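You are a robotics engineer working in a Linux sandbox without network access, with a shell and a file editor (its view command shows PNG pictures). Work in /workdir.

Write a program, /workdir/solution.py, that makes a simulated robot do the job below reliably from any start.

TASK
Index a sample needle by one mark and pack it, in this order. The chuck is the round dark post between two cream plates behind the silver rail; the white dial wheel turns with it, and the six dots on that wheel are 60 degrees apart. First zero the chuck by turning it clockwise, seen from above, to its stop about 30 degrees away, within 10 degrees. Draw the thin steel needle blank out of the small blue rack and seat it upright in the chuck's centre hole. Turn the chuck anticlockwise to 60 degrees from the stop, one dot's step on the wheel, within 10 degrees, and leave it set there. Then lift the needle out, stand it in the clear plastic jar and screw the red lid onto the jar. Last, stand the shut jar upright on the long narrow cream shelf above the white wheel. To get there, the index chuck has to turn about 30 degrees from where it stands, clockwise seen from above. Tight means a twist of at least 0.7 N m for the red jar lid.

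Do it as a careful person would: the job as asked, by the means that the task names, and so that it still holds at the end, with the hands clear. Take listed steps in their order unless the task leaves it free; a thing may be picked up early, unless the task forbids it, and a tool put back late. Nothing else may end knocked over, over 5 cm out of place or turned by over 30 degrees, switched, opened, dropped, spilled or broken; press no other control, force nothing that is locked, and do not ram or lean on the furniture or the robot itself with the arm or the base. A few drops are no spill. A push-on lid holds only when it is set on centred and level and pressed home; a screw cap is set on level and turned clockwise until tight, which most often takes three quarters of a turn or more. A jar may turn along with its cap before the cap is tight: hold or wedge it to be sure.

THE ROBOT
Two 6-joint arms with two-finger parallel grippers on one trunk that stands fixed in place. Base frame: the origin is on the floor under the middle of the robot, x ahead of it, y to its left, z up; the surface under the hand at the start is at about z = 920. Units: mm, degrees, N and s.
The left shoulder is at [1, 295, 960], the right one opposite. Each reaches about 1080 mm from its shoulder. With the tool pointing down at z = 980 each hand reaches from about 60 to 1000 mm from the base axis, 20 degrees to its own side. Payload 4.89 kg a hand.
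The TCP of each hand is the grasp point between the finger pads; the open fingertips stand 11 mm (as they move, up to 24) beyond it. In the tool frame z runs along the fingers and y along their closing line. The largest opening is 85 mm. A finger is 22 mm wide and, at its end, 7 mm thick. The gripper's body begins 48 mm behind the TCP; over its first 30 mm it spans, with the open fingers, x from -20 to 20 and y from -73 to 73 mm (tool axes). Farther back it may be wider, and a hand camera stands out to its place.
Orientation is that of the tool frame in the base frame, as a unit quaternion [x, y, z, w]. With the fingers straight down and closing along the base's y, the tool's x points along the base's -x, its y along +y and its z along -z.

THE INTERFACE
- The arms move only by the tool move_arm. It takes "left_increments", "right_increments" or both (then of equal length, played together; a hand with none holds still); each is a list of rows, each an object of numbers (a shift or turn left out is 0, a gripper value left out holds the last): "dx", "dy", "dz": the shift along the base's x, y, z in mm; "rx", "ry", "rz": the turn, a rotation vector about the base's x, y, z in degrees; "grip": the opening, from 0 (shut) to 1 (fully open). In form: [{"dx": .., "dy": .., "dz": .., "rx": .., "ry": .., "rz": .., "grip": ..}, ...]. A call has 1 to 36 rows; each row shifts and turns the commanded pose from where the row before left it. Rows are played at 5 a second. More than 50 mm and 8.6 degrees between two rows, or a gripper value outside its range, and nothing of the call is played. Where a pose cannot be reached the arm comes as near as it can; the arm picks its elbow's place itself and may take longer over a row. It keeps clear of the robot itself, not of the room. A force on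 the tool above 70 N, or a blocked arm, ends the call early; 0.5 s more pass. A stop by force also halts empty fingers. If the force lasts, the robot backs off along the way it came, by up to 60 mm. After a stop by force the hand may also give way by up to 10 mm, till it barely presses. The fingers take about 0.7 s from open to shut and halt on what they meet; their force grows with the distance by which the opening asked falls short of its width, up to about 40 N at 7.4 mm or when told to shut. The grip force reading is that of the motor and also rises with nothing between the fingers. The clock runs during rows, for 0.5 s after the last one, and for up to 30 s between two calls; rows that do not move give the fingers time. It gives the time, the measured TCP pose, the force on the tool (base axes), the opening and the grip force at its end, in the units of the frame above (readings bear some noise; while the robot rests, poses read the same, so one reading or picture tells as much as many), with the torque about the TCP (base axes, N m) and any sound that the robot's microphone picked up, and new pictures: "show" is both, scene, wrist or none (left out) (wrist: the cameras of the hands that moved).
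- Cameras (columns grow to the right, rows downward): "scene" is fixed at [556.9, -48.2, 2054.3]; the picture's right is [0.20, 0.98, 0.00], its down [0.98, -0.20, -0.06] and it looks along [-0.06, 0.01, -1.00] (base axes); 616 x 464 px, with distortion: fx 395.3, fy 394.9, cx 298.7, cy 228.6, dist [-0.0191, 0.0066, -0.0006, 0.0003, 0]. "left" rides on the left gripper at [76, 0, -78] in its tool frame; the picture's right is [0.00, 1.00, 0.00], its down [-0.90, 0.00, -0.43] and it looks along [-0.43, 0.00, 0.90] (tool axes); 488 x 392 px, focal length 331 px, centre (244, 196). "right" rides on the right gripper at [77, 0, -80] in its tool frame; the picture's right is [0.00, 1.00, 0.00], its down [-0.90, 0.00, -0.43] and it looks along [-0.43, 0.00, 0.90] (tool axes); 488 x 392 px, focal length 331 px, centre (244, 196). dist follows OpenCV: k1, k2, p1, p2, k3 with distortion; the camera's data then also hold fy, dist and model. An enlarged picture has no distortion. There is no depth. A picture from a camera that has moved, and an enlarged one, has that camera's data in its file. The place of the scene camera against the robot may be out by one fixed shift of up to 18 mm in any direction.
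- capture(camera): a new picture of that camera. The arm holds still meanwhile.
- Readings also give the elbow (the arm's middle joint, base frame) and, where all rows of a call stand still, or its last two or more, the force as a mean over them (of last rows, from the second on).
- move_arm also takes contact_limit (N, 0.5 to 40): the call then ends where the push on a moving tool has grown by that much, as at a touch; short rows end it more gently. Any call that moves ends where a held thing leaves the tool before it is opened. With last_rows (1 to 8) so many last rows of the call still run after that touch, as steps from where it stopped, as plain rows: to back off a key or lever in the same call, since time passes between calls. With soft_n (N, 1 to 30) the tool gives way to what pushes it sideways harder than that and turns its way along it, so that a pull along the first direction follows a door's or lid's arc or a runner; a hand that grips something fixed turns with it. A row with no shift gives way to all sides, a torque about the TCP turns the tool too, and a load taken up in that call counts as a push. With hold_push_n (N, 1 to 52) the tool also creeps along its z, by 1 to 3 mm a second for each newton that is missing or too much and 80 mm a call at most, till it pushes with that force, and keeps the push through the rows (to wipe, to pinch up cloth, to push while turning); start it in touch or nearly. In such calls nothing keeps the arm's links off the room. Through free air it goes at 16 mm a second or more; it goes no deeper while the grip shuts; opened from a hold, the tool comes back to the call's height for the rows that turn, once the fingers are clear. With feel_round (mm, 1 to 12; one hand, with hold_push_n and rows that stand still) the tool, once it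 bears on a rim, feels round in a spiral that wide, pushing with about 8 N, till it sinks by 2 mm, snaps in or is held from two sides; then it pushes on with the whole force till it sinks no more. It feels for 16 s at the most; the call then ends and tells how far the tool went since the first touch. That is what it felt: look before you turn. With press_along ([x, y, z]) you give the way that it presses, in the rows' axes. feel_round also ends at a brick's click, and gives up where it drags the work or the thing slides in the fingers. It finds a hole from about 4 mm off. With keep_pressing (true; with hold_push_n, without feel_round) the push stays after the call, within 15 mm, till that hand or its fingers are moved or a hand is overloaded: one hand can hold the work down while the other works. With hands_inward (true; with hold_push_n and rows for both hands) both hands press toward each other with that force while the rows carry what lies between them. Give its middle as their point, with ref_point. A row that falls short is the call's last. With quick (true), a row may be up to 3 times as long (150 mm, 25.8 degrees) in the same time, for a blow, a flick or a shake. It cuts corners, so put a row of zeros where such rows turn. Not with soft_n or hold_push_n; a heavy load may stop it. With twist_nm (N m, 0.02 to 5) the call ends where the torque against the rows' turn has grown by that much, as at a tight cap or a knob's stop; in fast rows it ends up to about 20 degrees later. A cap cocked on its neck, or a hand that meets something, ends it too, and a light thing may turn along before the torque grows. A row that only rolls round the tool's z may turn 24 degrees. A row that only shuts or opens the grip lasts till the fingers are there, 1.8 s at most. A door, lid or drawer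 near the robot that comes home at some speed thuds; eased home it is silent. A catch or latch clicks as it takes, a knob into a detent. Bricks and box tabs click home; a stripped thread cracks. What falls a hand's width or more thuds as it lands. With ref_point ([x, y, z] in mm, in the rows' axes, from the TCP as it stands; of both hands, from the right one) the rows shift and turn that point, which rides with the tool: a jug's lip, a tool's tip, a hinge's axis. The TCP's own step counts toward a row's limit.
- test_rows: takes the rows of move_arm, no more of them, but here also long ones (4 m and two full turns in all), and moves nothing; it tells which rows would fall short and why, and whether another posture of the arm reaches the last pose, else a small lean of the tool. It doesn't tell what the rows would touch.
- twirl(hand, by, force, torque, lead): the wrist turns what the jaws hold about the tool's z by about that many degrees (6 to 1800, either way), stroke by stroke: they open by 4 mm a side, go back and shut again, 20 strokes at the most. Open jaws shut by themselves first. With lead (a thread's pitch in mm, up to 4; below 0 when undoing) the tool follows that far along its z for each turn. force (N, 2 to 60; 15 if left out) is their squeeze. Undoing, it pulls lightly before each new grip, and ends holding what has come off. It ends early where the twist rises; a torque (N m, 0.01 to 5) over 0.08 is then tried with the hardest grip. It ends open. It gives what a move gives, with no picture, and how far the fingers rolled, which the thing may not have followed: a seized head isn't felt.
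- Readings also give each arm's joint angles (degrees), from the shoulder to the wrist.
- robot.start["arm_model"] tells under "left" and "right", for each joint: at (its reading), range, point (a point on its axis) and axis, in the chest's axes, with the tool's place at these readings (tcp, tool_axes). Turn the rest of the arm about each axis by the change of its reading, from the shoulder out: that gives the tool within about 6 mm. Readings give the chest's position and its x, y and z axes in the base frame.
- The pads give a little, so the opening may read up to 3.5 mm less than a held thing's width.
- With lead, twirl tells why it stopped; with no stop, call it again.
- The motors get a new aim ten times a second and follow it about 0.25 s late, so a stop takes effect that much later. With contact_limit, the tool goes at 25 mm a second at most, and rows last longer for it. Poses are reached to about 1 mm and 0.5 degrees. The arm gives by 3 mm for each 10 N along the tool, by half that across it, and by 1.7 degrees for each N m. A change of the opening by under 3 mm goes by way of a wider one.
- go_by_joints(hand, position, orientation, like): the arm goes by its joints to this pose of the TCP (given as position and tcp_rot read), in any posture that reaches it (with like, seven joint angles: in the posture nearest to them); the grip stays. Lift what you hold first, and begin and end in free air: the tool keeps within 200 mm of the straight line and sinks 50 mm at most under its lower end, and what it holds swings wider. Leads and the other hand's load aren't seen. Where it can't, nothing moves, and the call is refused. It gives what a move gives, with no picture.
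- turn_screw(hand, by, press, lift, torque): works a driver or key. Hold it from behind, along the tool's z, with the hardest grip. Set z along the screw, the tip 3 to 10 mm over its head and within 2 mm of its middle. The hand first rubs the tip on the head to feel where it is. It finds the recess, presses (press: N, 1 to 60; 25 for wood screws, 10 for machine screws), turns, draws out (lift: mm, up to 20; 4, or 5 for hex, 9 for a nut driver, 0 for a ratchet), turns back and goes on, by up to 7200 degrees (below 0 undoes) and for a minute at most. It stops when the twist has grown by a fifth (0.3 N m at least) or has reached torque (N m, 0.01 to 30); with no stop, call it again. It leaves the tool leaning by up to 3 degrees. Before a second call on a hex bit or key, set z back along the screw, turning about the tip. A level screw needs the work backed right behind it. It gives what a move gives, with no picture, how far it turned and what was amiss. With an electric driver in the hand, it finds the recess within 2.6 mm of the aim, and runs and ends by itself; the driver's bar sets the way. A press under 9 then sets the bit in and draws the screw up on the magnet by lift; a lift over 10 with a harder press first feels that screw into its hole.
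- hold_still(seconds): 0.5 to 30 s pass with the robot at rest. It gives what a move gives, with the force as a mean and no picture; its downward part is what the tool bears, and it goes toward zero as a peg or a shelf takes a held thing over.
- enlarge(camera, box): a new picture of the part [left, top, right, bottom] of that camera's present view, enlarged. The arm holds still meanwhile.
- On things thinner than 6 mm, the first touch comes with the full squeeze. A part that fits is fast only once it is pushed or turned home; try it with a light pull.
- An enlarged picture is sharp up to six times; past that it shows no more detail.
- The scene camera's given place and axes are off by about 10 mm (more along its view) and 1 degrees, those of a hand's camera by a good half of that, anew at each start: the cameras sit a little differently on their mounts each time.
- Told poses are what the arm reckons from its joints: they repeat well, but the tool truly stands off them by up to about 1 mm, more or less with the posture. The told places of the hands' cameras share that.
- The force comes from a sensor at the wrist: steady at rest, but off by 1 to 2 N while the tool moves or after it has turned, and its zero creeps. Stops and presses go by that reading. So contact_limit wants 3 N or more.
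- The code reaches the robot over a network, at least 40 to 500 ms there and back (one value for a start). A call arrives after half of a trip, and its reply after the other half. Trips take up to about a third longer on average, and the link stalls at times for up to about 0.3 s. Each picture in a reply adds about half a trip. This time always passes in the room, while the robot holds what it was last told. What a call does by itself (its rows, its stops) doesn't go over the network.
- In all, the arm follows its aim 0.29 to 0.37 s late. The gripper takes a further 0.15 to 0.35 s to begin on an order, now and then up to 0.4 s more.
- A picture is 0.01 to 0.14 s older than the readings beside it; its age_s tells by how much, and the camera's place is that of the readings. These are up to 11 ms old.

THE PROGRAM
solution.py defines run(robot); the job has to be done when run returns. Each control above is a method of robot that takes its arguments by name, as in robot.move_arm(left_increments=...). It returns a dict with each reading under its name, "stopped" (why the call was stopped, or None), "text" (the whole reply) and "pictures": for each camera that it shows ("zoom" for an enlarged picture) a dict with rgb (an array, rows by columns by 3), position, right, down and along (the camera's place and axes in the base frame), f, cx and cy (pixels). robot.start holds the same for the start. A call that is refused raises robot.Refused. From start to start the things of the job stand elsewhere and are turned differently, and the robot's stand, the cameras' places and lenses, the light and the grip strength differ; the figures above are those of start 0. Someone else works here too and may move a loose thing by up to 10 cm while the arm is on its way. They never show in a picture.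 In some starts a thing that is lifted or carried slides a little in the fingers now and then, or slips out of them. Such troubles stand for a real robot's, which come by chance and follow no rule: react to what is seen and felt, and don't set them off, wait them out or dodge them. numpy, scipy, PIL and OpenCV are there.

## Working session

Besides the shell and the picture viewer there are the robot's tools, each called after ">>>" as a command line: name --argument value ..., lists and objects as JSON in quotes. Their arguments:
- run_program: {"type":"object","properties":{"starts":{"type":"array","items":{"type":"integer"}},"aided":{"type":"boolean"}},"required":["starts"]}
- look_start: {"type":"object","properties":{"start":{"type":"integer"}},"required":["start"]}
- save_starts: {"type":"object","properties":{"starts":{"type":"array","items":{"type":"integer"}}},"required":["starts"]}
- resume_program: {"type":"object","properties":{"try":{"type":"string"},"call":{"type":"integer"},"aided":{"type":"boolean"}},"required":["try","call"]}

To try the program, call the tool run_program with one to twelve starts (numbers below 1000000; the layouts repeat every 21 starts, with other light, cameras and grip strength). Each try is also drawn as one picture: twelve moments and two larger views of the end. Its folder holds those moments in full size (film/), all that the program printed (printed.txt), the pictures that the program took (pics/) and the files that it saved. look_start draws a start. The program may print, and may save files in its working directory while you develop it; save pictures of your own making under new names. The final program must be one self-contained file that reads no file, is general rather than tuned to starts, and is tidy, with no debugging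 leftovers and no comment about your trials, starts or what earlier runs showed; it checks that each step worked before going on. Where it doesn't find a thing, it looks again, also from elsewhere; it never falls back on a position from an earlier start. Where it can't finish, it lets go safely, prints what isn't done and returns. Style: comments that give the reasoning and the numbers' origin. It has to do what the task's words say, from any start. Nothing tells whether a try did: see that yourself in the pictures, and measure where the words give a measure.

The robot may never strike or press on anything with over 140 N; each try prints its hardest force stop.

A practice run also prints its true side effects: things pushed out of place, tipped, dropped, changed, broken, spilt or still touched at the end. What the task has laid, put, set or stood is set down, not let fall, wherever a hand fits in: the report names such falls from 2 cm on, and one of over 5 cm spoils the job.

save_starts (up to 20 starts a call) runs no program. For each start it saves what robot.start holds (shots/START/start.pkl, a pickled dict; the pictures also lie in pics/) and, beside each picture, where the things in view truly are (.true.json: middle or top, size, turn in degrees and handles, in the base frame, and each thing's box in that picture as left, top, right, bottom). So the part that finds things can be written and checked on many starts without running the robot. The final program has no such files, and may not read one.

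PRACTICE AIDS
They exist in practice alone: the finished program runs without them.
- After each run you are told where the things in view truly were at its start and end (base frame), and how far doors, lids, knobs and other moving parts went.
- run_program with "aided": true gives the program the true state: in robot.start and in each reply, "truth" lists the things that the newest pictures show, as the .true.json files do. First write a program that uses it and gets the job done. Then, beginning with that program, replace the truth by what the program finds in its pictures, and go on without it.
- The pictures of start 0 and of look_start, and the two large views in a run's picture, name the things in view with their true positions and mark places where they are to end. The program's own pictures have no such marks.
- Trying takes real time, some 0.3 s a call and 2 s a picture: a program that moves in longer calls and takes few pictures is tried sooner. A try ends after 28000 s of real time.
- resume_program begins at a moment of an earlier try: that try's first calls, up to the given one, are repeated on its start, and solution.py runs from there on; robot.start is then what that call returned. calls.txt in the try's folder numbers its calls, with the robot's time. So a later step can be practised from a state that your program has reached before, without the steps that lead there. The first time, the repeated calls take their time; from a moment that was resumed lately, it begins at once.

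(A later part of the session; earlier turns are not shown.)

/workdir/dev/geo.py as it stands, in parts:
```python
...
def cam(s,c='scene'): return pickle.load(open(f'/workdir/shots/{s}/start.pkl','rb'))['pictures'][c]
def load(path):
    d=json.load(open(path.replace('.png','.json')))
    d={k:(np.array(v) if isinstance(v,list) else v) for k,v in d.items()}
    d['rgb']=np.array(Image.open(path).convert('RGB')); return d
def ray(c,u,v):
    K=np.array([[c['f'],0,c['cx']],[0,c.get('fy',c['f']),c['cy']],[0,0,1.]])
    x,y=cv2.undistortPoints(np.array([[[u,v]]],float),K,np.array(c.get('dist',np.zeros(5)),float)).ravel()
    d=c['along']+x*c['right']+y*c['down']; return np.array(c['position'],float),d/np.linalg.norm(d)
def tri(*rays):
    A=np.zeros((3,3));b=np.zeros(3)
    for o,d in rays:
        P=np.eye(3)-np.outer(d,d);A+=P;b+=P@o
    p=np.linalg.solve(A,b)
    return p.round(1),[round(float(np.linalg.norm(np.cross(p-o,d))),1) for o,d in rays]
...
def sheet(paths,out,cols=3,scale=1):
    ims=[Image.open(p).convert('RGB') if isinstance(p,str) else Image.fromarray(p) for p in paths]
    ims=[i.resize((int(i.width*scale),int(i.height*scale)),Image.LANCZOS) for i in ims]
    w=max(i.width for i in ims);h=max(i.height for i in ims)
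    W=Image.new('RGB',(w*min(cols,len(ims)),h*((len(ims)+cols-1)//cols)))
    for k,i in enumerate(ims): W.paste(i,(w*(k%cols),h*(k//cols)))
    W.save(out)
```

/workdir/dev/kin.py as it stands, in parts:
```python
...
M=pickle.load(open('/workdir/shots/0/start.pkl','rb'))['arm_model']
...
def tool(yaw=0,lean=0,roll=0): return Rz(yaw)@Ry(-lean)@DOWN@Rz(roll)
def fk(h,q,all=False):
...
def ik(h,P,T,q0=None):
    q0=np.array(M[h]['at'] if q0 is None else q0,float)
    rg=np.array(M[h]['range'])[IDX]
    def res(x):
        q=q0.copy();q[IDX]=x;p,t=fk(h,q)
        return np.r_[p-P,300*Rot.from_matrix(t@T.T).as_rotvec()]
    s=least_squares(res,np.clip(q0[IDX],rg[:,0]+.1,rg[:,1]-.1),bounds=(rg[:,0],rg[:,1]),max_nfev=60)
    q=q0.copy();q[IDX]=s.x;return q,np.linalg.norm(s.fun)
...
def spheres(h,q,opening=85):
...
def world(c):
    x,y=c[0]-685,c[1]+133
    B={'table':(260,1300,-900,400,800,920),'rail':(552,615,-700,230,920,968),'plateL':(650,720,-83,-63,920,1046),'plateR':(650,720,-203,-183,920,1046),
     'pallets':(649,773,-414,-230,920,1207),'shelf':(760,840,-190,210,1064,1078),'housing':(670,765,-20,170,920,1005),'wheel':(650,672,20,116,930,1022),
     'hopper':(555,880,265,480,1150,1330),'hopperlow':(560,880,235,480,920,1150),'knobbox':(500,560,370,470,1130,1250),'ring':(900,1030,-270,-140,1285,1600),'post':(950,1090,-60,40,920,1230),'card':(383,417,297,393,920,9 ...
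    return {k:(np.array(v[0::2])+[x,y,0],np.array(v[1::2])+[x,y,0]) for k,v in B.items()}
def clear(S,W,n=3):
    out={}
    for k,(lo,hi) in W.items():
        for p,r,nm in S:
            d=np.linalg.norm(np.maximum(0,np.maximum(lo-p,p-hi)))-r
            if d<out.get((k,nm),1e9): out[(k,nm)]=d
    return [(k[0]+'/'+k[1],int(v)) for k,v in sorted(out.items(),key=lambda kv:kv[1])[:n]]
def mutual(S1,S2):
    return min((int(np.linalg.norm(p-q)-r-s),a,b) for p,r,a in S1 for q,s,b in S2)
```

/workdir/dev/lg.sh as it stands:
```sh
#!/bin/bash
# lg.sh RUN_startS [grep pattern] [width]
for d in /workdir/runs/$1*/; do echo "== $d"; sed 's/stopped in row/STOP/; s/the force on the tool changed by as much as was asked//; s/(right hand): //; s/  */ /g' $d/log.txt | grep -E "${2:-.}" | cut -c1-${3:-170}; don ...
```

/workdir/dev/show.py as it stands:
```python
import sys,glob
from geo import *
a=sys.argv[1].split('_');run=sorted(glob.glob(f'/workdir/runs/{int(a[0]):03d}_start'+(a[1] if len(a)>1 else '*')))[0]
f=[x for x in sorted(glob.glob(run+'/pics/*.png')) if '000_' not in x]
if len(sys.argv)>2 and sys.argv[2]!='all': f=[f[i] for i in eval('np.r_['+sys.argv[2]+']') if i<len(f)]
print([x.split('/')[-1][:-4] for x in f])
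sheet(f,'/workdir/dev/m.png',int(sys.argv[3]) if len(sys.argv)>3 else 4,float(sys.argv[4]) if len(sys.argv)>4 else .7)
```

```bash
cd /workdir/dev; ./lg.sh 033_start4202 . 250 | sed -n '/^148 /,/^166 /p';  ./lg.sh 033_start4203 . 150 | grep -B8 -A12 TROUBLE
```

```text
148 258.2s tighten>twist r [ 349.7 -28.6 1075.8] F[ 0.8 -3.4 -7.9] Mz 1.01 o50.0 j6 90 
149 259.3s tighten>twist r [ 349.8 -28.8 1075.7] F[ 0.2 -3. -7.5] Mz 1.08 o50.0 j6 92 
150 260.4s tighten>twist r [ 349.7 -28.7 1075.7] F[ 0.6 -3.3 -7.7] Mz 1.13 o50.0 j6 93 
151 261.4s tighten>twist r [ 349.8 -28.6 1075.8] F[ 0. -2. -8.] Mz 1.08 o50.0 j6 96 
152 262.5s tighten>twist r [ 349.8 -28.5 1075.8] F[-1.3 -1.1 -8. ] Mz 1.11 o50.0 j6 97 
153 263.6s tighten>twist r [ 349.7 -28.4 1075.7] F[-1.6 -1.6 -8.3] Mz 1.3 o50.0 j6 99 
154 264.6s tighten>twist r [ 349.4 -28.4 1075.7] F[-1.4 -1.8 -8.3] Mz 1.41 o50.0 j6 101 
155 266.3s tighten>release r [ 350.2 -29.1 1075.8] F[ 1.2 -3.1 -8.5] Mz 0.37 o58.8 j6 103 
156 268.1s take_shut_jar>clear_hands r [ 349.9 -29. 1229.1] F[ 1.3 -3.4 -8.6] Mz 0.34 o58.8 j6 103 
157 270.8s wind_wrist>twist r [ 349.7 -28.8 1229.8] F[ 0.8 -2.3 -5.2] Mz 0.24 o58.8 j6 37 
158 272.7s park_left>release l [ 345. -20.5 1017.6] F[ 3.8 -4.3 4.1] Mz 0.0 o84.8 j6 -2 
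159 274.4s clear_hands>park_left l [ 301.7 33.2 1025.6] F[ 4.9 -4.9 4.1] Mz -0.08 o84.8 j6 -3 
160 276.2s clear_hands>park_left l [ 301.3 34. 1170.3] F[ 5.1 -5.1 4.3] Mz -0.11 o84.8 j6 -3 
161 278.3s park_left>swing_left l [ 213. 110.1 1302.5] F[ 5.5 -5.4 4.9] Mz 0.1 o84.8 j6 0 
162 283.2s park_left>swing_left l [ 379.7 550.4 1302.9] F[ 2. -4.4 3.4] Mz 0.62 o84.8 j6 0 
163 284.2s can_find>hover_over r [ 350.2 -28.8 1229.8] F[ 1.1 -2.5 -5.1] Mz 0.23 o58.8 j6 38 
164 can_find>hover_over capture
 find_shut_jar [350.1 -27.6 920. ] 
165 286.6s shelve_jar>take_shut_jar r [ 309.7 -41.7 1155.3] F[-0.2 -1.2 -3.2] Mz 0.29 o84.8 j6 27 STOP 8 the arm was blocked 
!!! TROUBLE the right hand met something on its way
166 288.6s take_shut_jar>clear_hands r [ 309.2 -42.2 1230.9] F[ 0.4 -1.9 -4.7] Mz 0.2 o84.8 j6 22 
 = sight_needle ([414.5 97.8 965. ] [ 0. -0. 1.])
36 69.0s seat_needle>draw_needle r [ 418.7 93.5 1076. ] F[-0.6 -0.9 -0.7] Mz 0.09 o24.0 j6 -3 
37 seat_needle>draw_needle enlarge
 trace_needle ([414.3 98.1 969. ] [ 417. 95.4 1032.9] 0.53) 
38 71.6s draw_needle>pinch_needle r [ 417.2 94.5 1058.7] F[ 0.2 0.1 -0.1] Mz 0.0 o24.0 j6 -3 
39 73.7s pinch_needle>grip r [ 418. 94.1 1058.8] F[0.2 0.3 0. ] Mz -0.01 o3.1 j6 -3 
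40 76.1s seat_needle>draw_needle r [ 420.2 93.6 1123.3] F[0.1 0.4 0.1] Mz 0.0 o0.0 j6 -3 STOP 8 the held thing left the tool 
41 78.0s draw_needle>release r [ 419.8 93.3 1123.2] F[ 0. 0.1 -0.4] Mz 0.0 o4.0 j6 -3 
!!! TROUBLE what the right hand held has slipped out
42 79.9s seat_needle>search r [ 420.2 92.7 1230.3] F[ 0.6 0. -0.2] Mz -0.02 o4.0 j6 -2 
43 82.2s seat_needle>search r [ 369.2 0.1 1310.2] F[0.6 0.4 1. ] Mz -0.05 o4.0 j6 39 
44 seat_needle>search capture
 find_open_jar [334.3 -27.2 920. ] 
45 84.7s needle_in_rack>hover_over r [ 448.9 97.9 1230.1] F[-0.6 -0.1 1.2] Mz -0.05 o4.0 j6 41 
46 needle_in_rack>hover_over capture
 find_rack [448.7 98.5 -0.3] 
47 87.6s needle_in_rack>sight_needle r [ 449.1 98.9 1110.1] F[-0.2 0.2 1. ] Mz -0.1 o24.0 j6 87 
48 needle_in_rack>sight_needle enlarge
 trace_needle ([414.1 99. 969. ] [ 416.6 99.5 1033. ] 0.43) 
 trace_needle ([437.5 99. 969. ] [ 435.5 97.7 1033. ] 0.07) 
 trace_needle ([461.3 99.1 969. ] [ 453.9 91.2 1033. ] 0.07) 
```

```bash
cd /workdir/dev; ./lg.sh 033 "take_shut_jar r|find_shut" 140 | awk '/^==/{n=0} {if(n++<4)print}' | cut -c1-120; ls ../runs/033_start4202/film; python3 show.py 33_4220 -4:0 4 .8
```

```text
== /workdir/runs/033_start4202/
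 find_shut_jar [350.1 -27.6 920. ] 
165 286.6s shelve_jar>take_shut_jar r [ 309.7 -41.7 1155.3] F[-0.2 -1.2 -3.2] Mz 0.29 o84.8 j6 27 STOP 8 the arm was blo
 find_shut_jar [349.9 -27.6 920. ] 
== /workdir/runs/033_start4203/
 find_shut_jar [331.6 -26.6 920. ] 
169 335.5s shelve_jar>take_shut_jar r [ 284.5 -43.4 1150. ] F[-0.5 -0.3 0.5] Mz -0.06 o84.8 j6 26 
170 337.2s shelve_jar>take_shut_jar r [ 284.4 -43. 1079. ] F[-1.1 -0.3 0.1] Mz -0.09 o84.8 j6 27 
== /workdir/runs/033_start4204/
 find_shut_jar [428.2 -12.7 920. ] 
167 323.8s shelve_jar>take_shut_jar r [ 380.4 -27.3 1149.5] F[ 1.6 -4.7 1.9] Mz 0.28 o85.1 j6 21 
168 325.5s shelve_jar>take_shut_jar r [ 380.4 -27.3 1079.7] F[ 1.6 -4.3 2. ] Mz 0.25 o85.1 j6 21 
== /workdir/runs/033_start4209/
 find_shut_jar [428.1 91.4 920. ] 
159 314.4s shelve_jar>take_shut_jar r [ 381.3 73.8 1150.4] F[ 1.1 -1.2 -3.8] Mz 0.08 o85.1 j6 24 
160 316.1s shelve_jar>take_shut_jar r [ 381.5 73.2 1079.5] F[ 1.4 -0.9 -4. ] Mz 0.06 o85.1 j6 24 
== /workdir/runs/033_start4210/
 find_shut_jar [433.4 51.3 920. ] 
148 281.1s shelve_jar>take_shut_jar r [ 386.8 34.1 1149.7] F[-3.8 -1.2 -0.7] Mz -0.05 o85.2 j6 22 
149 282.7s shelve_jar>take_shut_jar r [ 386.1 34.7 1078.5] F[-2.9 -1.6 -0.3] Mz 0.0 o85.2 j6 22 
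== /workdir/runs/033_start4211/
 find_shut_jar [ 420.7 -261.3 920. ] 
166 289.0s shelve_jar>take_shut_jar r [ 371.2 -263.2 1149.1] F[-3.6 7.7 4. ] Mz -0.64 o84.7 j6 3 
167 290.3s shelve_jar>take_shut_jar r [ 370.7 -263.7 1079.7] F[-3.3 7.9 4.4] Mz -0.68 o84.7 j6 3 
== /workdir/runs/033_start4214/
 find_shut_jar [455.1 -60. 920. ] 
147 275.6s shelve_jar>take_shut_jar r [ 406.6 -70.8 1149.8] F[-2.4 1.6 -1.4] Mz -0.32 o85.1 j6 18 
148 277.1s shelve_jar>take_shut_jar r [ 407.1 -72.2 1079.4] F[-2.7 2. -0.1] Mz -0.35 o85.1 j6 18 
== /workdir/runs/033_start4216/
 find_shut_jar [ 481.5 -123.2 920. ] 
160 299.5s shelve_jar>take_shut_jar r [ 433.1 -132.9 1150.1] F[-1.7 -4. -2. ] Mz 0.39 o85.0 j6 12 
161 301.1s shelve_jar>take_shut_jar r [ 432.5 -131.8 1079. ] F[-2.3 -3.5 -2.6] Mz 0.33 o85.0 j6 13 
== /workdir/runs/033_start4217/
 find_shut_jar [477.6 -66.4 920. ] 
159 321.3s shelve_jar>take_shut_jar r [ 429.5 -77.4 1149.5] F[ 6.2 0.1 -1.5] Mz 0.11 o84.8 j6 16 
160 323.1s shelve_jar>take_shut_jar r [ 429.1 -77.7 1080.1] F[ 6.1 -0.1 -1.6] Mz 0.13 o84.8 j6 16 
== /workdir/runs/033_start4218/
 find_shut_jar [407. 16.4 920. ] 
152 349.4s shelve_jar>take_shut_jar r [ 359.6 -0.3 1149.5] F[-4.8 2.6 2.4] Mz -0.4 o85.1 j6 22 
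153 351.3s shelve_jar>take_shut_jar r [ 360.2 0.5 1079.3] F[-4.4 1.9 2.5] Mz -0.33 o85.1 j6 22 
== /workdir/runs/033_start4219/
 find_shut_jar [398.3 46. 920. ] 
168 299.5s shelve_jar>take_shut_jar r [ 352. 28. 1149.4] F[ 4.5 0.7 -2.1] Mz 0.2 o85.2 j6 24 
169 300.8s shelve_jar>take_shut_jar r [ 352.1 29. 1079.7] F[ 4.4 0.3 -1.9] Mz 0.23 o85.2 j6 24 
== /workdir/runs/033_start4220/
00_0s.png
01_19s.png
02_45s.png
03_63s.png
04_85s.png
05_104s.png
06_130s.png
07_155s.png
08_185s.png
09_217s.png
10_274s.png
11_318s.png
['178_zoom', '181_right', '186_zoom', '189_right']
```

View /workdir/dev/m.png

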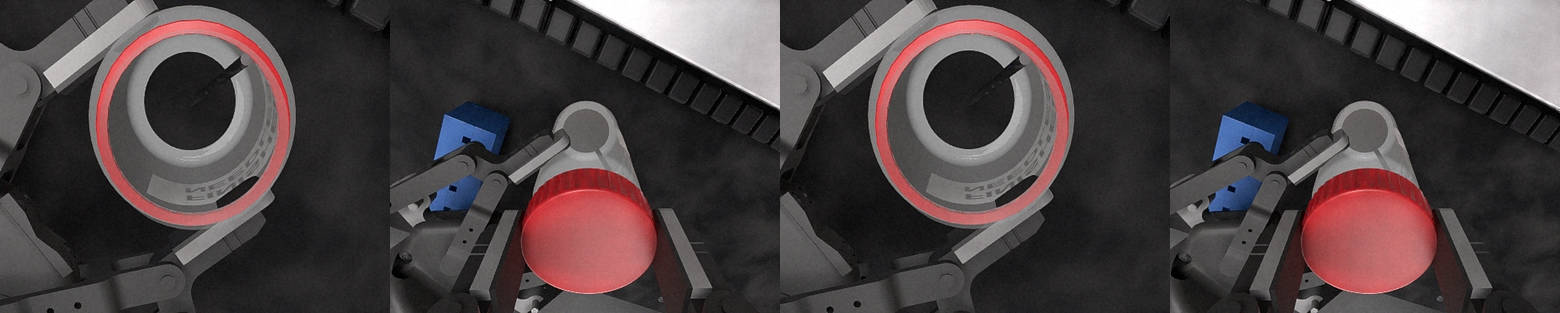

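View /workdir/runs/033_start4202/film.png

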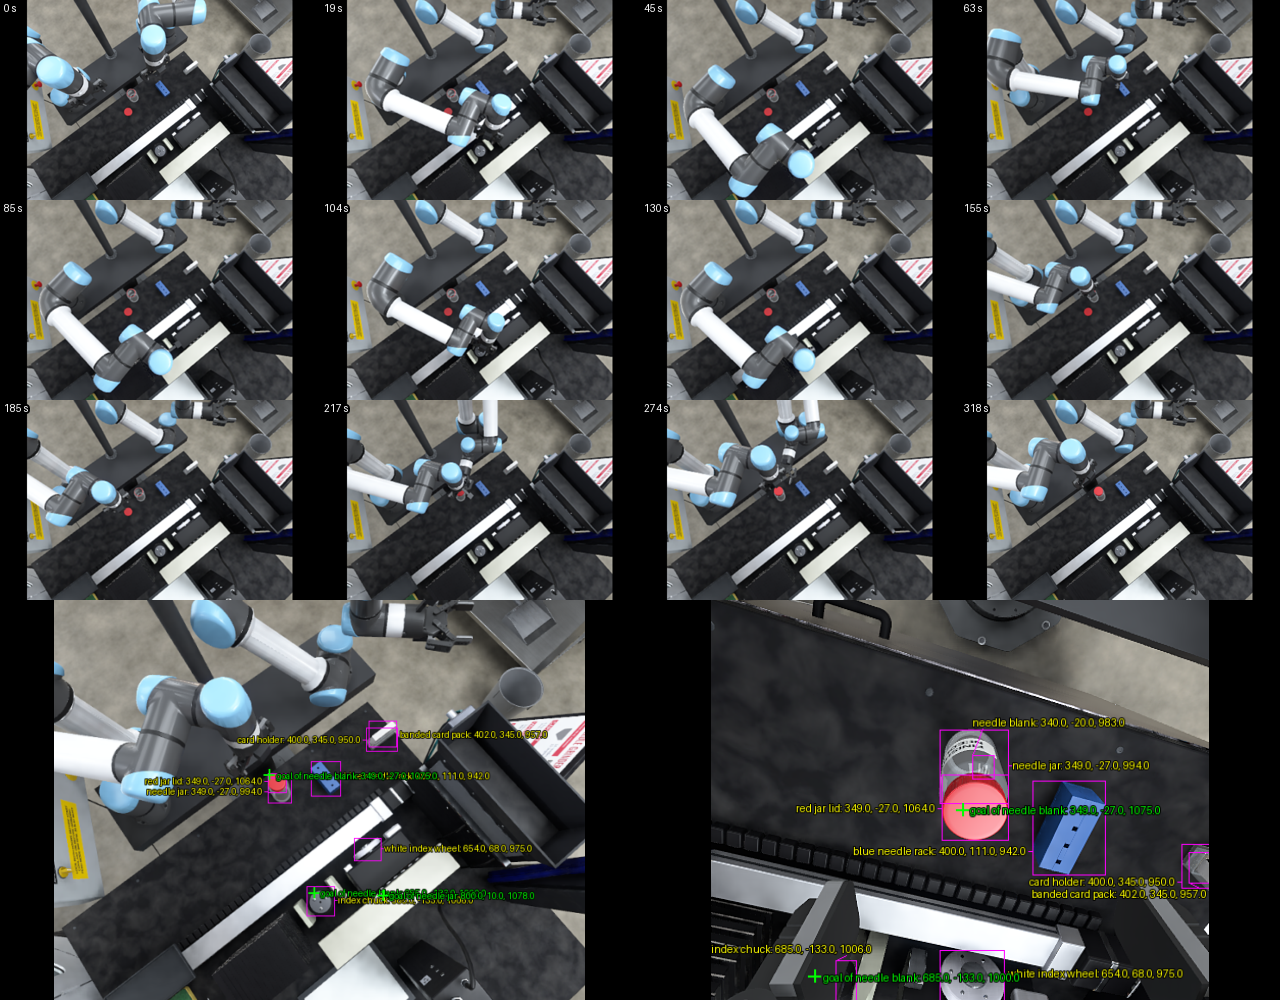

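```bash
cd /workdir/dev; cat > k11.py <<'E'
from kin import *
for P,yaw,lean in (((309.7,-41.7,1155),18.7,42),((303,-43,1150),18.7,45),((284.5,-43.4,1150),19.5,45),((284.5,-43.4,1079),19.5,45),((371,-263,1150),2.3,45),((360,0,1150),19,45),((370,-180,1310),0,0),((380,-150,1230),0,0),((329,-67,1230),0,0)):
    q,e=ik('right',np.array(P),tool(yaw,lean));_,_,p,a=fk('right',q,True)
    print(P,q.round(),round(e),'elbow',p[3].round(),'w1',p[4].round(),'w2',p[5].round(), mutual(spheres('right',q),spheres('left',np.array([-45,-46,0,118,-12,-90,0.]))))
E
python3 k11.py; ./lg.sh 033_start4202 "blocked" 200; python3 - <<'E'
from PIL import Image
a=[Image.open(f).convert('RGB') for f in ('/workdir/runs/033_start4202/pics/000_scene.png','/workdir/runs/033_start4203/pics/000_scene.png','/workdir/runs/033_start4202/film/11_318s.png','/workdir/runs/033_start4202/film/00_0s.png')]
print([x.size for x in a])
m=Image.new('RGB',(1400,1000))
for i,x in enumerate(a): m.paste(x.resize((700,500)),(i%2*700,i//2*500))
m.save('/workdir/dev/m.png')
E
```

```text
(309.7, -41.7, 1155) [ 50. -21.   0. 123. 140. 111.  25.] 0 elbow [ -41. -531. 1358.] w1 [ 203. -236. 1274.] w2 [ 106. -155. 1274.] (179, 'w2', 'elbow')
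(303, -43, 1150) [ 52. -21.   0. 126. 145. 113.  25.] 0 elbow [ -39. -536. 1357.] w1 [ 194. -236. 1257.] w2 [  94. -158. 1257.] (170, 'w2', 'elbow')
(284.5, -43.4, 1150) [ 55. -22.   0. 126. 143. 114.  26.] 0 elbow [ -39. -547. 1353.] w1 [ 182. -237. 1258.] w2 [  78. -164. 1258.] (160, 'w2', 'elbow')
(284.5, -43.4, 1079) [ 55. -18.   0. 135. 156. 114.  26.] 0 elbow [ -21. -522. 1365.] w1 [ 182. -237. 1187.] w2 [  78. -164. 1187.] (148, 'w3', 'elbow')
(371, -263, 1150) [  6. -46.   0. 137. 135.  93.   3.] 0 elbow [-246. -446. 1254.] w1 [ 143. -404. 1250.] w2 [ 130. -278. 1251.] (300, 'w2', 'elbow')
(360, 0, 1150) [ 49. -11.   0. 119. 149. 111.  22.] 0 elbow [ 1.000e+00 -4.780e+02  1.377e+03] w1 [ 245. -196. 1256.] w2 [ 149. -113. 1256.] (177, 'w2', 'elbow')
(370, -180, 1310) [ 18. -11.   0.  75.  63.  90.  18.] 0 elbow [ -21. -438. 1377.] w1 [ 313. -331. 1552.] w2 [ 275. -210. 1552.] (281, 'upper', 'elbow')
(380, -150, 1230) [ 21. -11.   0.  87.  76.  90.  21.] 0 elbow [ -20. -444. 1377.] w1 [ 333. -305. 1472.] w2 [ 287. -187. 1472.] (288, 'upper', 'elbow')
(329, -67, 1230) [35. -8.  0. 84. 77. 90. 35.] 0 elbow [   8. -448. 1381.] w1 [ 320. -228. 1472.] w2 [ 247. -125. 1472.] (255, 'cam', 'elbow')
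== /workdir/runs/033_start4202/
165 286.6s shelve_jar>take_shut_jar r [ 309.7 -41.7 1155.3] F[-0.2 -1.2 -3.2] Mz 0.29 o84.8 j6 27 STOP 8 the arm was blocked 
170 293.7s shelve_jar>take_shut_jar r [ 308.2 -41.6 1157.7] F[ 0.2 -1.4 -3.6] Mz 0.32 o84.8 j6 28 STOP 8 the arm was blocked 
175 300.8s shelve_jar>take_shut_jar r [ 309.9 -41.7 1157.7] F[-0.2 -1.5 -3.6] Mz 0.32 o84.8 j6 27 STOP 8 the arm was blocked 
180 308.9s shelve_jar>take_shut_jar r [ 313.8 -30.6 1156.8] F[-0.4 -1.9 -3.5] Mz 0.33 o84.8 j6 27 STOP 8 the arm was blocked 
185 316.0s shelve_jar>take_shut_jar r [ 308.5 -41.2 1156.2] F[-0.3 -1.1 -3.6] Mz 0.28 o84.8 j6 27 STOP 8 the arm was blocked 
[(616, 464), (616, 464), (640, 400), (640, 400)]
```

View /workdir/dev/m.png

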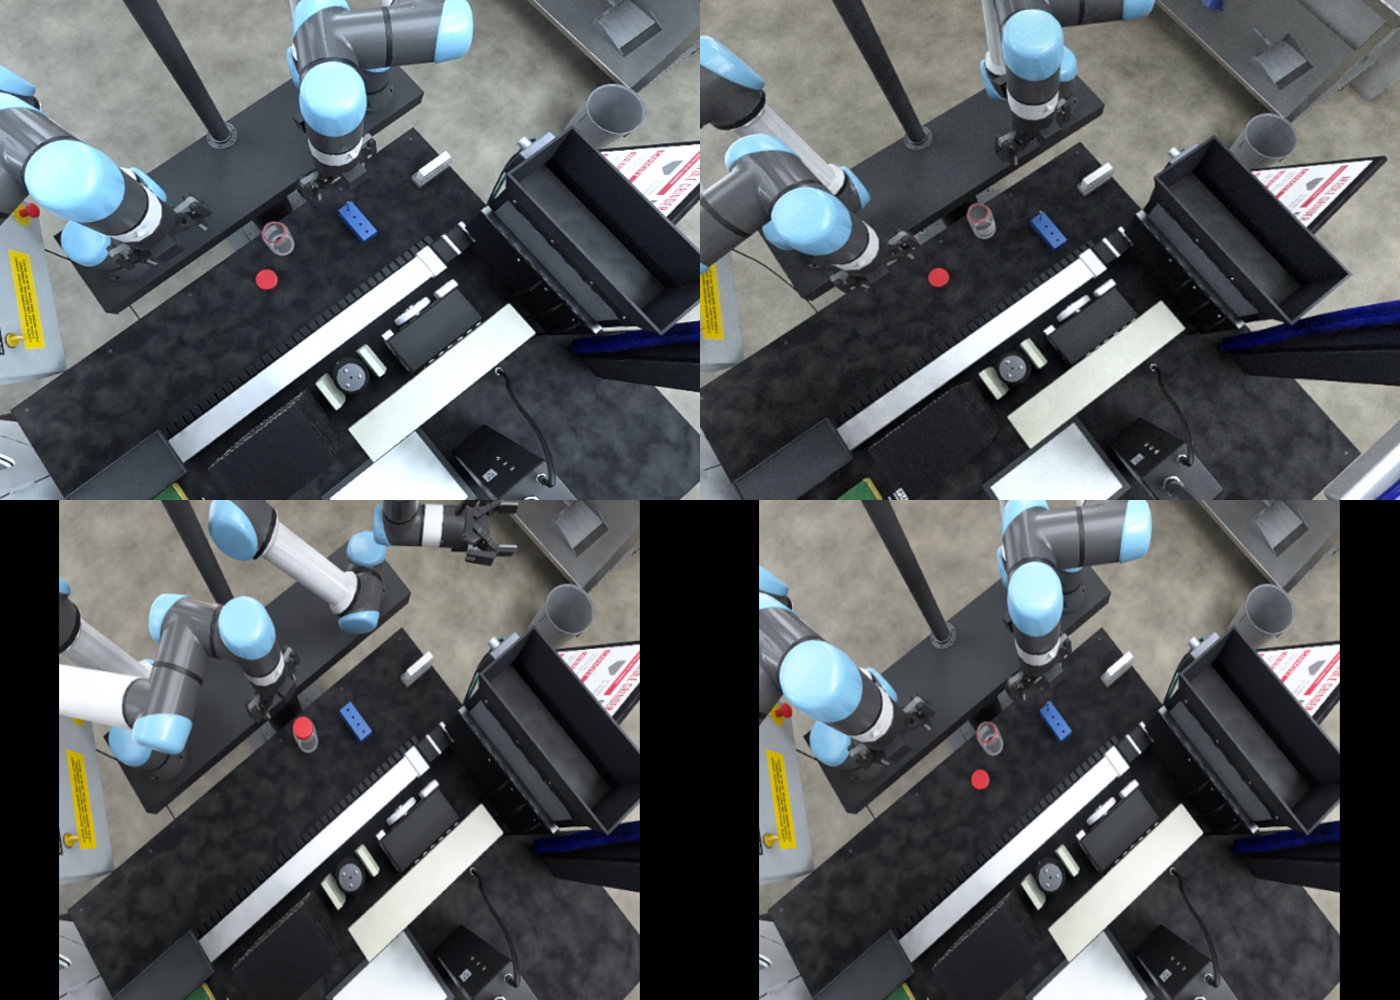

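```bash
cd /workdir/dev; cat geo.py | head -60; python3 - <<'E'
import json,glob
for s in range(21):
    f=glob.glob(f'/workdir/shots/{s}/pics/*scene.json')[0];j=json.load(open(f))
    t=json.load(open(f.replace('.json','.true.json')))
    t=t if isinstance(t,list) else t.get('things',t)
    c=[x for x in t if x['name']=='index chuck'][0]['centre']
    print(s,[round(x) for x in j['position']],[round(x,2) for x in j['right']],c)
E
```

```text
import pickle,json,numpy as np,cv2
from PIL import Image
def cam(s,c='scene'): return pickle.load(open(f'/workdir/shots/{s}/start.pkl','rb'))['pictures'][c]
def load(path):
    d=json.load(open(path.replace('.png','.json')))
    d={k:(np.array(v) if isinstance(v,list) else v) for k,v in d.items()}
    d['rgb']=np.array(Image.open(path).convert('RGB')); return d
def ray(c,u,v):
    K=np.array([[c['f'],0,c['cx']],[0,c.get('fy',c['f']),c['cy']],[0,0,1.]])
    x,y=cv2.undistortPoints(np.array([[[u,v]]],float),K,np.array(c.get('dist',np.zeros(5)),float)).ravel()
    d=c['along']+x*c['right']+y*c['down']; return np.array(c['position'],float),d/np.linalg.norm(d)
def tri(*rays):
    A=np.zeros((3,3));b=np.zeros(3)
    for o,d in rays:
        P=np.eye(3)-np.outer(d,d);A+=P;b+=P@o
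    p=np.linalg.solve(A,b)
    return p.round(1),[round(float(np.linalg.norm(np.cross(p-o,d))),1) for o,d in rays]
def onz(r,z):
    o,d=r; return (o+d*(z-o[2])/d[2]).round(1)
def proj(c,p):
    q=np.array(p)-c['position']; z=q@c['along']; return np.array([c['cx']+c['f']*(q@c['right'])/z,c['cy']+c['f']*(q@c['down'])/z]).T
def sheet(paths,out,cols=3,scale=1):
    ims=[Image.open(p).convert('RGB') if isinstance(p,str) else Image.fromarray(p) for p in paths]
    ims=[i.resize((int(i.width*scale),int(i.height*scale)),Image.LANCZOS) for i in ims]
    w=max(i.width for i in ims);h=max(i.height for i in ims)
    W=Image.new('RGB',(w*min(cols,len(ims)),h*((len(ims)+cols-1)//cols)))
    for k,i in enumerate(ims): W.paste(i,(w*(k%cols),h*(k//cols)))
    W.save(out)
0 [557, -48, 2054] [0.2, 0.98, 0.0] [685.0, -183.0, 1006.0]
1 [179, 655, 1671] [-0.94, -0.35, 0.0] [685.0, -133.0, 1006.0]
2 [854, -246, 2310] [0.59, 0.8, 0.0] [685.0, -133.0, 1006.0]
3 [836, -396, 1892] [0.76, 0.65, 0.0] [685.0, -183.0, 1006.0]
4 [611, -160, 2022] [0.84, 0.55, 0.0] [685.0, -133.0, 1006.0]
5 [742, -317, 1998] [0.76, 0.65, 0.0] [685.0, -183.0, 1006.0]
6 [657, -118, 2023] [0.87, 0.5, 0.0] [685.0, -133.0, 1006.0]
7 [619, -116, 2023] [0.65, 0.76, 0.0] [685.0, -133.0, 1006.0]
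8 [165, 627, 1655] [-0.91, -0.42, 0.0] [685.0, -133.0, 1006.0]
9 [517, -56, 2050] [0.92, 0.4, 0.0] [685.0, -133.0, 1006.0]
10 [958, -81, 1896] [0.26, 0.97, 0.0] [685.0, -133.0, 1006.0]
11 [152, -645, 1625] [0.86, -0.5, 0.0] [685.0, -133.0, 1006.0]
12 [-29, 938, 1766] [-0.89, -0.46, 0.0] [685.0, -133.0, 1006.0]
13 [874, -346, 1864] [0.69, 0.73, 0.0] [685.0, -133.0, 1006.0]
14 [637, -128, 2005] [0.87, 0.49, 0.0] [685.0, -133.0, 1006.0]
15 [52, 655, 1612] [-0.91, -0.42, 0.0] [685.0, -133.0, 1006.0]
16 [697, -216, 2016] [0.76, 0.65, 0.0] [685.0, -183.0, 1006.0]
17 [520, -53, 2042] [0.0, -1.0, -0.04] [685.0, -133.0, 1006.0]
18 [678, -150, 2042] [0.79, 0.61, 0.0] [735.0, -183.0, 1006.0]
19 [-46, 952, 1804] [-0.91, -0.41, 0.0] [685.0, -133.0, 1006.0]
20 [892, -295, 1877] [0.68, 0.73, 0.0] [685.0, -133.0, 1006.0]
```

```bash
cd /workdir/dev; python3 - <<'E'
from geo import *
sheet([cam(s)['rgb'] for s in (12,19,1,2,17,11)],'m.png',3,1)
E
```

```text
(no output)
```

View /workdir/dev/m.png

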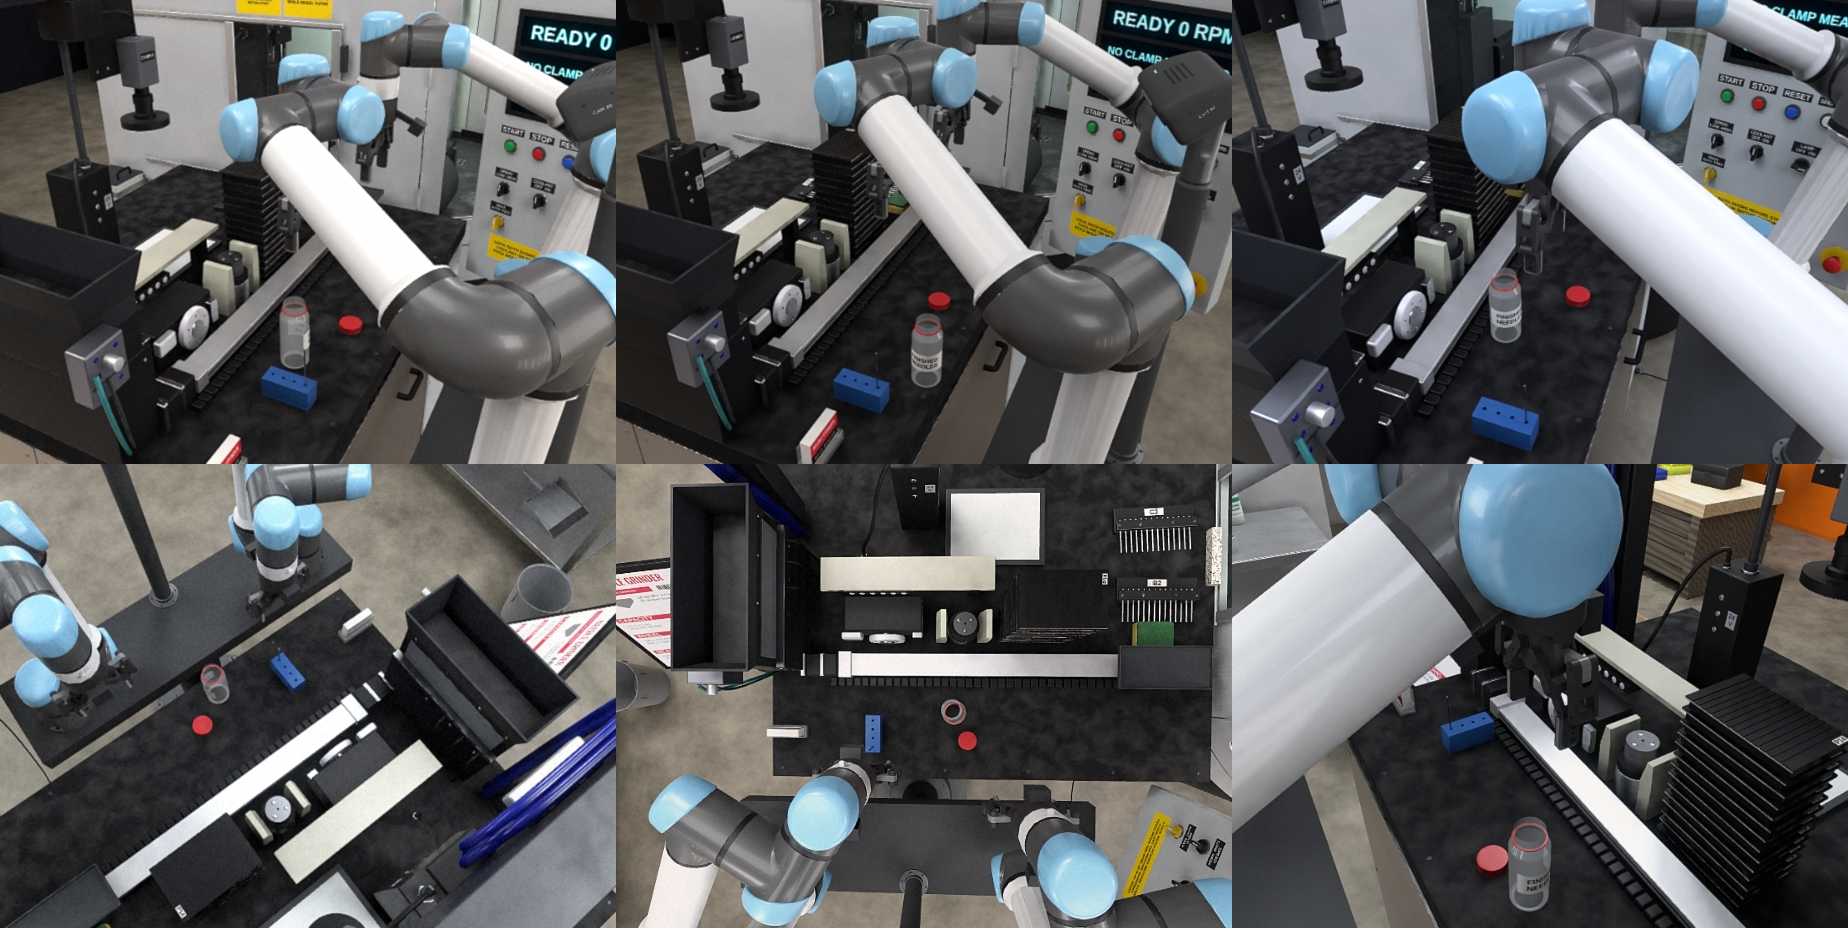

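```bash
cd /workdir/dev; python3 - <<'E'
from geo import *
C={s:cam(s) for s in (12,19,1,17,8,15)};C[4202]=load('/workdir/runs/033_start4202/pics/000_scene.png')
for n,d in dict(start={12:(510,146),19:(475,128),1:(495,96)},stop={12:(538,154),19:(502,135),1:(526,103)},reset={12:(569,162),1:(560,111)},sel={12:(503,189),19:(467,169),1:(485,143),17:(587,381)},key={12:(497,222),19:(462,202),1:(477,174),17:(561,367),4202:(12*.88,343*.928)},estop={1:(600,265),19:(581,283),4202:(30*.88,210*.928)},screen={12:(518,18),19:(484,2)},corner={17:(535,323),4202:(75*.88,368*.928)}).items():
    print(n,tri(*[ray(C[s],*p) for s,p in d.items()]))
sheet([C[8]['rgb'],C[15]['rgb'],cam(9)['rgb']],'m.png',3,1)
E
```

```text
start (array([ 162.9, -557.5, 1251.3]), [7.8, 7.7, 0.6])
stop (array([  95.6, -552.1, 1245.3]), [8.2, 7.9, 0.3])
reset (array([  30.1, -497.9, 1255.4]), [1.3, 1.3])
sel (array([ 172. , -658.4, 1094.7]), [11.6, 3.0, 12.3, 4.4])
key (array([ 176.7, -670.6,  988.2]), [9.7, 0.9, 14.4, 12.3, 17.7])
estop (array([-156.3, -522.8,  880.9]), [5.1, 20.4, 23.7])
screen (array([ 195.8, -613.2, 1540.3]), [11.3, 11.3])
corner (array([ 163.3, -865.5,  448.1]), [19.1, 19.1])
```

View /workdir/dev/m.png

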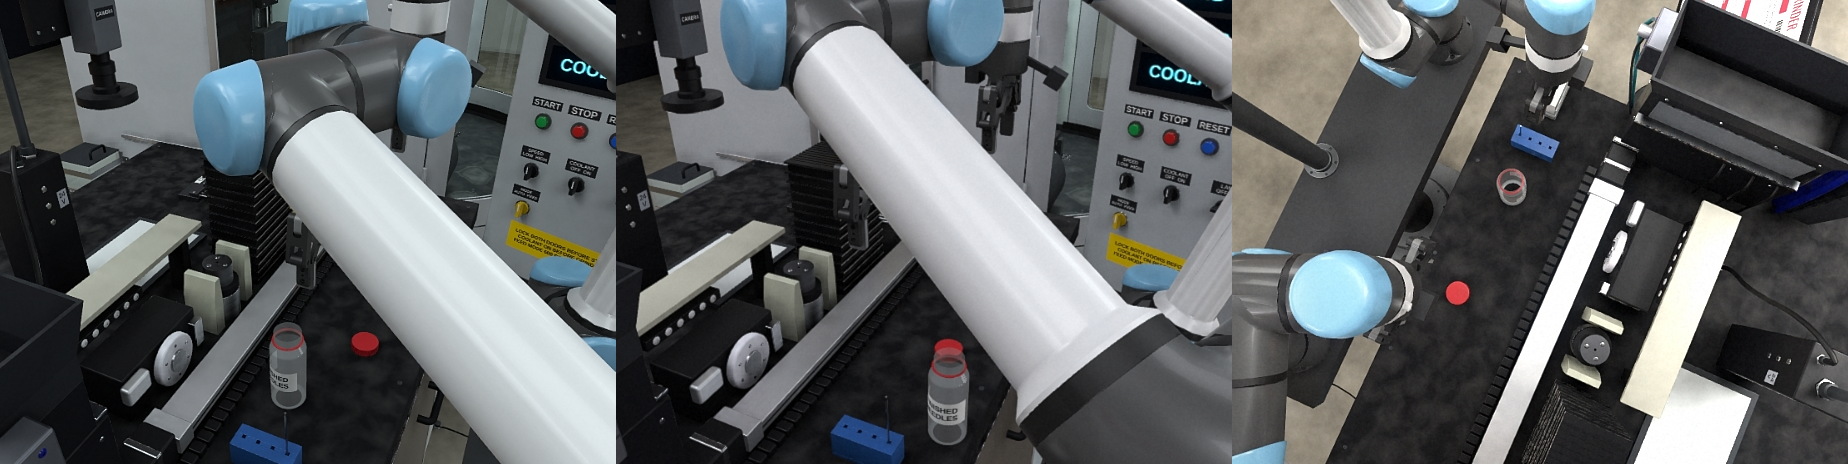

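```bash
cd /workdir/dev; cat >> kin.py <<'E'
def panel(S): return int(min(p[0]*.383+p[1]*.924+566-r for p,r,n in S if p[0]<260))
def mast(S): return int(min(np.hypot(p[0]+70,p[1])-r-22 for p,r,n in S))
LP=spheres('left',np.array([-45,-46,0,118,-12,-90,0.]))
def rik(P,yaw,lean):
    q0=np.array(M['right']['at'],float);q0[0]=np.degrees(np.arctan2(P[1]+295,P[0]));q0[6]=q0[0]-yaw
    return ik('right',np.array(P,float),tool(yaw,lean),q0)
E
cat > k12.py <<'E'
from kin import *
from geo import cam,ray,tri
print('mast',tri(ray(cam(17),294,420),ray(cam(9),88,160),ray(cam(2),163,130)))
ys=(-400,-330,-260,-190,-120,-50,20,90,160,230)
print('      ',ys)
for z,lean,yaw in ((945,0,0),(1075,0,0),(1230,0,0),(1310,0,0),(947,20,15),(1120,20,15),(1120,20,75),(1120,20,105)):
    print('z',z,'lean',lean,'yaw',yaw)
    for x in (280,350,420,500):
        print(x,[panel(spheres('right',rik((x,y,z),yaw,lean)[0])) for y in ys])
for lean in (45,35):
 for yaw in (20,0,-20,-40):
    print('jar lean',lean,'yaw',yaw)
    for x in (310,370,430,500):
        row=[]
        for y in ys[:-1]:
            m=[]
            for up in (0,70):
                P=np.array([x,y,1030+up])-70*tool(yaw,lean)[:,2]
                q,e=rik(P,yaw,lean);S=spheres('right',q)
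                m.append((panel(S),mast(S),-int(e)))
            m=np.min(m,0);row.append(f'{m[0]}/{m[1]}'+('X' if m[2]<-1 else ''))
        print(x,*row)
E
python3 k12.py
```

```text
mast (array([-143.7,   -6.6,  682. ]), [33.0, 10.1, 43.0])
       (-400, -330, -260, -190, -120, -50, 20, 90, 160, 230)
z 945 lean 0 yaw 0
280 [126, 96, 33, 29, 64, 117, 175, 178, 168, 160]
350 [136, 103, 77, 82, 111, 154, 202, 190, 180, 172]
420 [140, 121, 115, 126, 153, 191, 212, 201, 191, 182]
500 [145, 144, 151, 168, 195, 230, 221, 211, 201, 193]
z 1075 lean 0 yaw 0
280 [126, 94, 23, 5, 27, 73, 131, 178, 168, 160]
350 [136, 96, 60, 53, 74, 114, 165, 190, 180, 172]
420 [137, 109, 94, 97, 119, 155, 201, 201, 191, 182]
500 [139, 130, 130, 142, 165, 199, 221, 211, 201, 193]
z 1230 lean 0 yaw 0
280 [126, 101, 37, 19, 38, 79, 134, 178, 168, 160]
350 [136, 101, 68, 62, 80, 118, 168, 190, 180, 172]
420 [138, 112, 98, 101, 122, 158, 206, 201, 191, 182]
500 [139, 132, 132, 144, 168, 204, 221, 211, 201, 193]
z 1310 lean 0 yaw 0
280 [126, 107, 53, 40, 61, 104, 161, 178, 168, 161]
350 [136, 109, 82, 80, 101, 141, 195, 190, 180, 173]
420 [140, 120, 111, 117, 141, 181, 212, 201, 191, 184]
500 [143, 140, 144, 160, 188, 230, 221, 211, 202, 195]
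z 947 lean 20 yaw 15
280 [191, 142, 10, -22, 24, 89, 154, 163, 154, 147]
350 [120, 131, 53, 43, 76, 127, 182, 179, 169, 161]
420 [122, 121, 93, 96, 123, 164, 204, 192, 182, 173]
500 [147, 134, 131, 143, 169, 204, 216, 204, 194, 185]
z 1120 lean 20 yaw 15
280 [191, 142, 10, -51, -33, 17, 81, 148, 154, 147]
350 [120, 130, 37, 2, 15, 57, 112, 173, 169, 161]
420 [122, 113, 66, 50, 64, 99, 148, 192, 182, 173]
500 [146, 118, 99, 98, 115, 147, 190, 204, 194, 185]
z 1120 lean 20 yaw 75
280 [107, 125, 116, 21, -9, 10, 58, 117, 175, 165]
350 [93, 126, 103, 53, 39, 57, 98, 150, 188, 178]
420 [99, 142, 108, 85, 83, 102, 138, 185, 199, 189]
500 [151, 139, 125, 120, 128, 149, 183, 221, 210, 200]
z 1120 lean 20 yaw 105
280 [93, 123, 105, 41, 19, 36, 78, 132, 183, 173]
350 [95, 135, 105, 73, 65, 82, 118, 167, 195, 185]
420 [143, 139, 116, 103, 106, 125, 159, 203, 205, 195]
500 [149, 142, 136, 137, 148, 171, 204, 225, 215, 205]
jar lean 45 yaw 20
310 69/338X 221/-58X 141/111X -96/221 -111/190 -48/140 26/103 100/86 137/71
370 126/254X 211/3X 185/-70 -33/218 -62/223 -16/187 48/154 117/129 152/121
430 139/-15 141/-57 129/129 8/214 -11/223 22/219 78/193 140/176 166/173
500 96/32 122/58 104/142 49/205 43/221 70/227 117/216 171/191 181/162
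jar lean 45 yaw 0
310 164/4X 106/146X -125/223 -124/173 -61/121 13/86 84/74 133/57 127/67
370 224/-46X 170/-23X -53/221 -77/213 -30/170 34/143 103/116 148/105 141/116
430 151/-58 127/134 -5/217 -25/225 9/207 64/179 126/160 163/156 154/153
500 122/53 99/146 40/214 32/222 59/228 104/227 159/201 178/170 168/137
jar lean 45 yaw -20
310 140/113X -119/223 -122/173 -63/126 8/96 81/83 136/66 130/77 126/114
370 142/77 -51/221 -73/216 -32/177 29/149 96/123 151/112 144/124 138/127
430 103/152 -3/218 -20/224 9/211 60/184 120/166 165/162 156/159 149/116
500 93/153 43/213 36/222 60/228 102/230 155/206 179/175 170/142 162/109
jar lean 45 yaw -40
310 -74/221 -101/201 -56/160 10/136 82/110 146/96 139/109 134/135 129/78
370 -20/218 -50/225 -21/201 34/171 99/150 160/143 152/156 146/125 140/76
430 20/215 0/222 21/230 66/208 124/194 174/192 164/158 157/116 150/77
500 62/199 54/221 72/225 109/223 159/202 187/175 177/144 169/114 162/88
jar lean 35 yaw 20
310 128/247X 219/-54X 167/10X -78/221 -85/208 -34/165 33/134 103/109 145/100
370 165/3 166/-53 106/150 -24/220 -39/226 0/199 57/171 122/153 160/151
430 112/-1 128/42 86/167 16/217 7/223 38/231 88/214 147/202 173/181
500 100/67 136/100 91/161 57/207 57/221 84/226 127/213 180/190 186/163
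jar lean 35 yaw 0
310 220/-57X 162/25X -78/221 -100/202 -54/157 12/129 83/104 144/89 137/99
370 214/-7 138/115 -24/218 -52/226 -19/198 37/167 102/145 158/137 150/149
430 126/12 102/150 15/215 -4/222 21/229 69/206 127/191 172/188 163/156
500 129/87 97/152 54/206 47/221 69/226 110/225 161/202 185/173 176/142
jar lean 35 yaw -20
310 172/-28X -51/218 -100/213 -61/169 0/141 70/115 140/97 140/103 135/133
370 138/97 -7/214 -48/224 -24/206 27/176 89/153 156/143 153/152 147/135
430 114/136 26/211 0/222 17/229 60/213 116/197 175/193 166/165 158/124
500 105/146 62/198 50/221 67/224 103/228 152/207 189/180 179/149 170/118
jar lean 35 yaw -40
310 5/204 -77/224 -57/202 -4/168 61/139 130/122 149/125 142/150 137/99
370 28/202 -24/221 -16/226 26/199 83/178 148/168 162/175 154/142 148/94
430 51/202 19/221 27/225 62/233 112/222 171/207 174/170 165/131 158/93
500 79/183 65/213 75/222 106/221 150/206 196/182 186/155 177/127 169/103
```

```bash
cd /workdir/dev; cat > k12.py <<'E'
from kin import *
from multiprocessing import Pool
ys=(-330,-260,-190,-120,-50,20,90,160,200)
W=world((685,-133))
def f(a):
    x,y,k,b0=a
    b=np.degrees(np.arctan2(y+295,x));yaw=min(k*b+b0,20)
    m=[]
    hold=np.array([x,y,1030.]);z=tool(yaw,45)[:,2]
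    poses=[(hold-70*z+[0,0,70],yaw),(hold-70*z,yaw),(hold,yaw)]+[((1-t)*(hold+[0,0,180])+t*np.array([800,20,1210]),(1-t)*yaw) for t in (0,.15,.3,.5)]
    for P,yw in poses:
        q,e=rik(P,yw,45);S=spheres('right',q)
        w=P-242*tool(yw,45)[:,2]
        m.append((panel(S),min(mast(S),mutual(S[:45],LP[:30])[0]),clear(S[::2],W,1)[0][1],int(np.hypot(w[0],w[1]+295)),-int(e)))
    m=np.min(m,0);return '/'.join(map(str,m[:4]))+('X' if m[4]<-1 else '')
with Pool(8) as p:
  for k,b0 in ((1.5,-85),(1,-75)):
    print(k,b0,ys)
    for x in (300,370,430,500):
        print(x,*p.map(f,[(x,y,k,b0) for y in ys]))
E
python3 k12.py
```

```text
1.5 -85 (-330, -260, -190, -120, -50, 20, 90, 160, 200)
300 45/196/97/342 34/197/97/324 37/126/98/320 54/71/102/330 83/35/102/352 123/14/102/383 128/8/102/419 125/0/102/462 123/-9/85/489
370 83/192/94/402 77/190/97/387 84/187/97/384 101/143/97/392 129/107/97/412 151/81/97/439 144/61/97/472 139/41/92/511 136/29/58/536
430 115/192/58/456 115/188/81/443 124/185/93/440 142/181/96/448 170/151/97/465 164/126/97/490 156/103/97/520 150/67/73/556 147/42/48/579
500 151/196/15/521 157/192/55/509 170/186/55/507 190/178/56/513 187/166/59/529 177/149/61/551 169/106/63/578 162/62/44/611 158/38/17/633
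1 -75 (-330, -260, -190, -120, -50, 20, 90, 160, 200)
300 14/201/97/306 16/185/97/306 36/126/98/319 69/80/102/345 112/50/102/380 134/28/102/424 128/8/102/473 123/0/100/524 121/-5/80/549
370 54/195/88/366 58/192/97/366 78/184/97/378 109/145/97/400 149/111/97/432 151/84/97/471 144/69/97/516 138/42/84/564 135/14/57/589
430 89/193/60/420 96/190/78/420 115/185/94/431 145/181/95/451 174/158/97/479 164/123/97/515 156/71/97/557 149/18/69/602 146/-12/44/622
500 128/196/22/485 139/192/55/485 159/187/55/495 189/179/56/512 187/161/58/538 177/140/59/571 169/90/61/609 161/44/34/645 158/21/17/661
```

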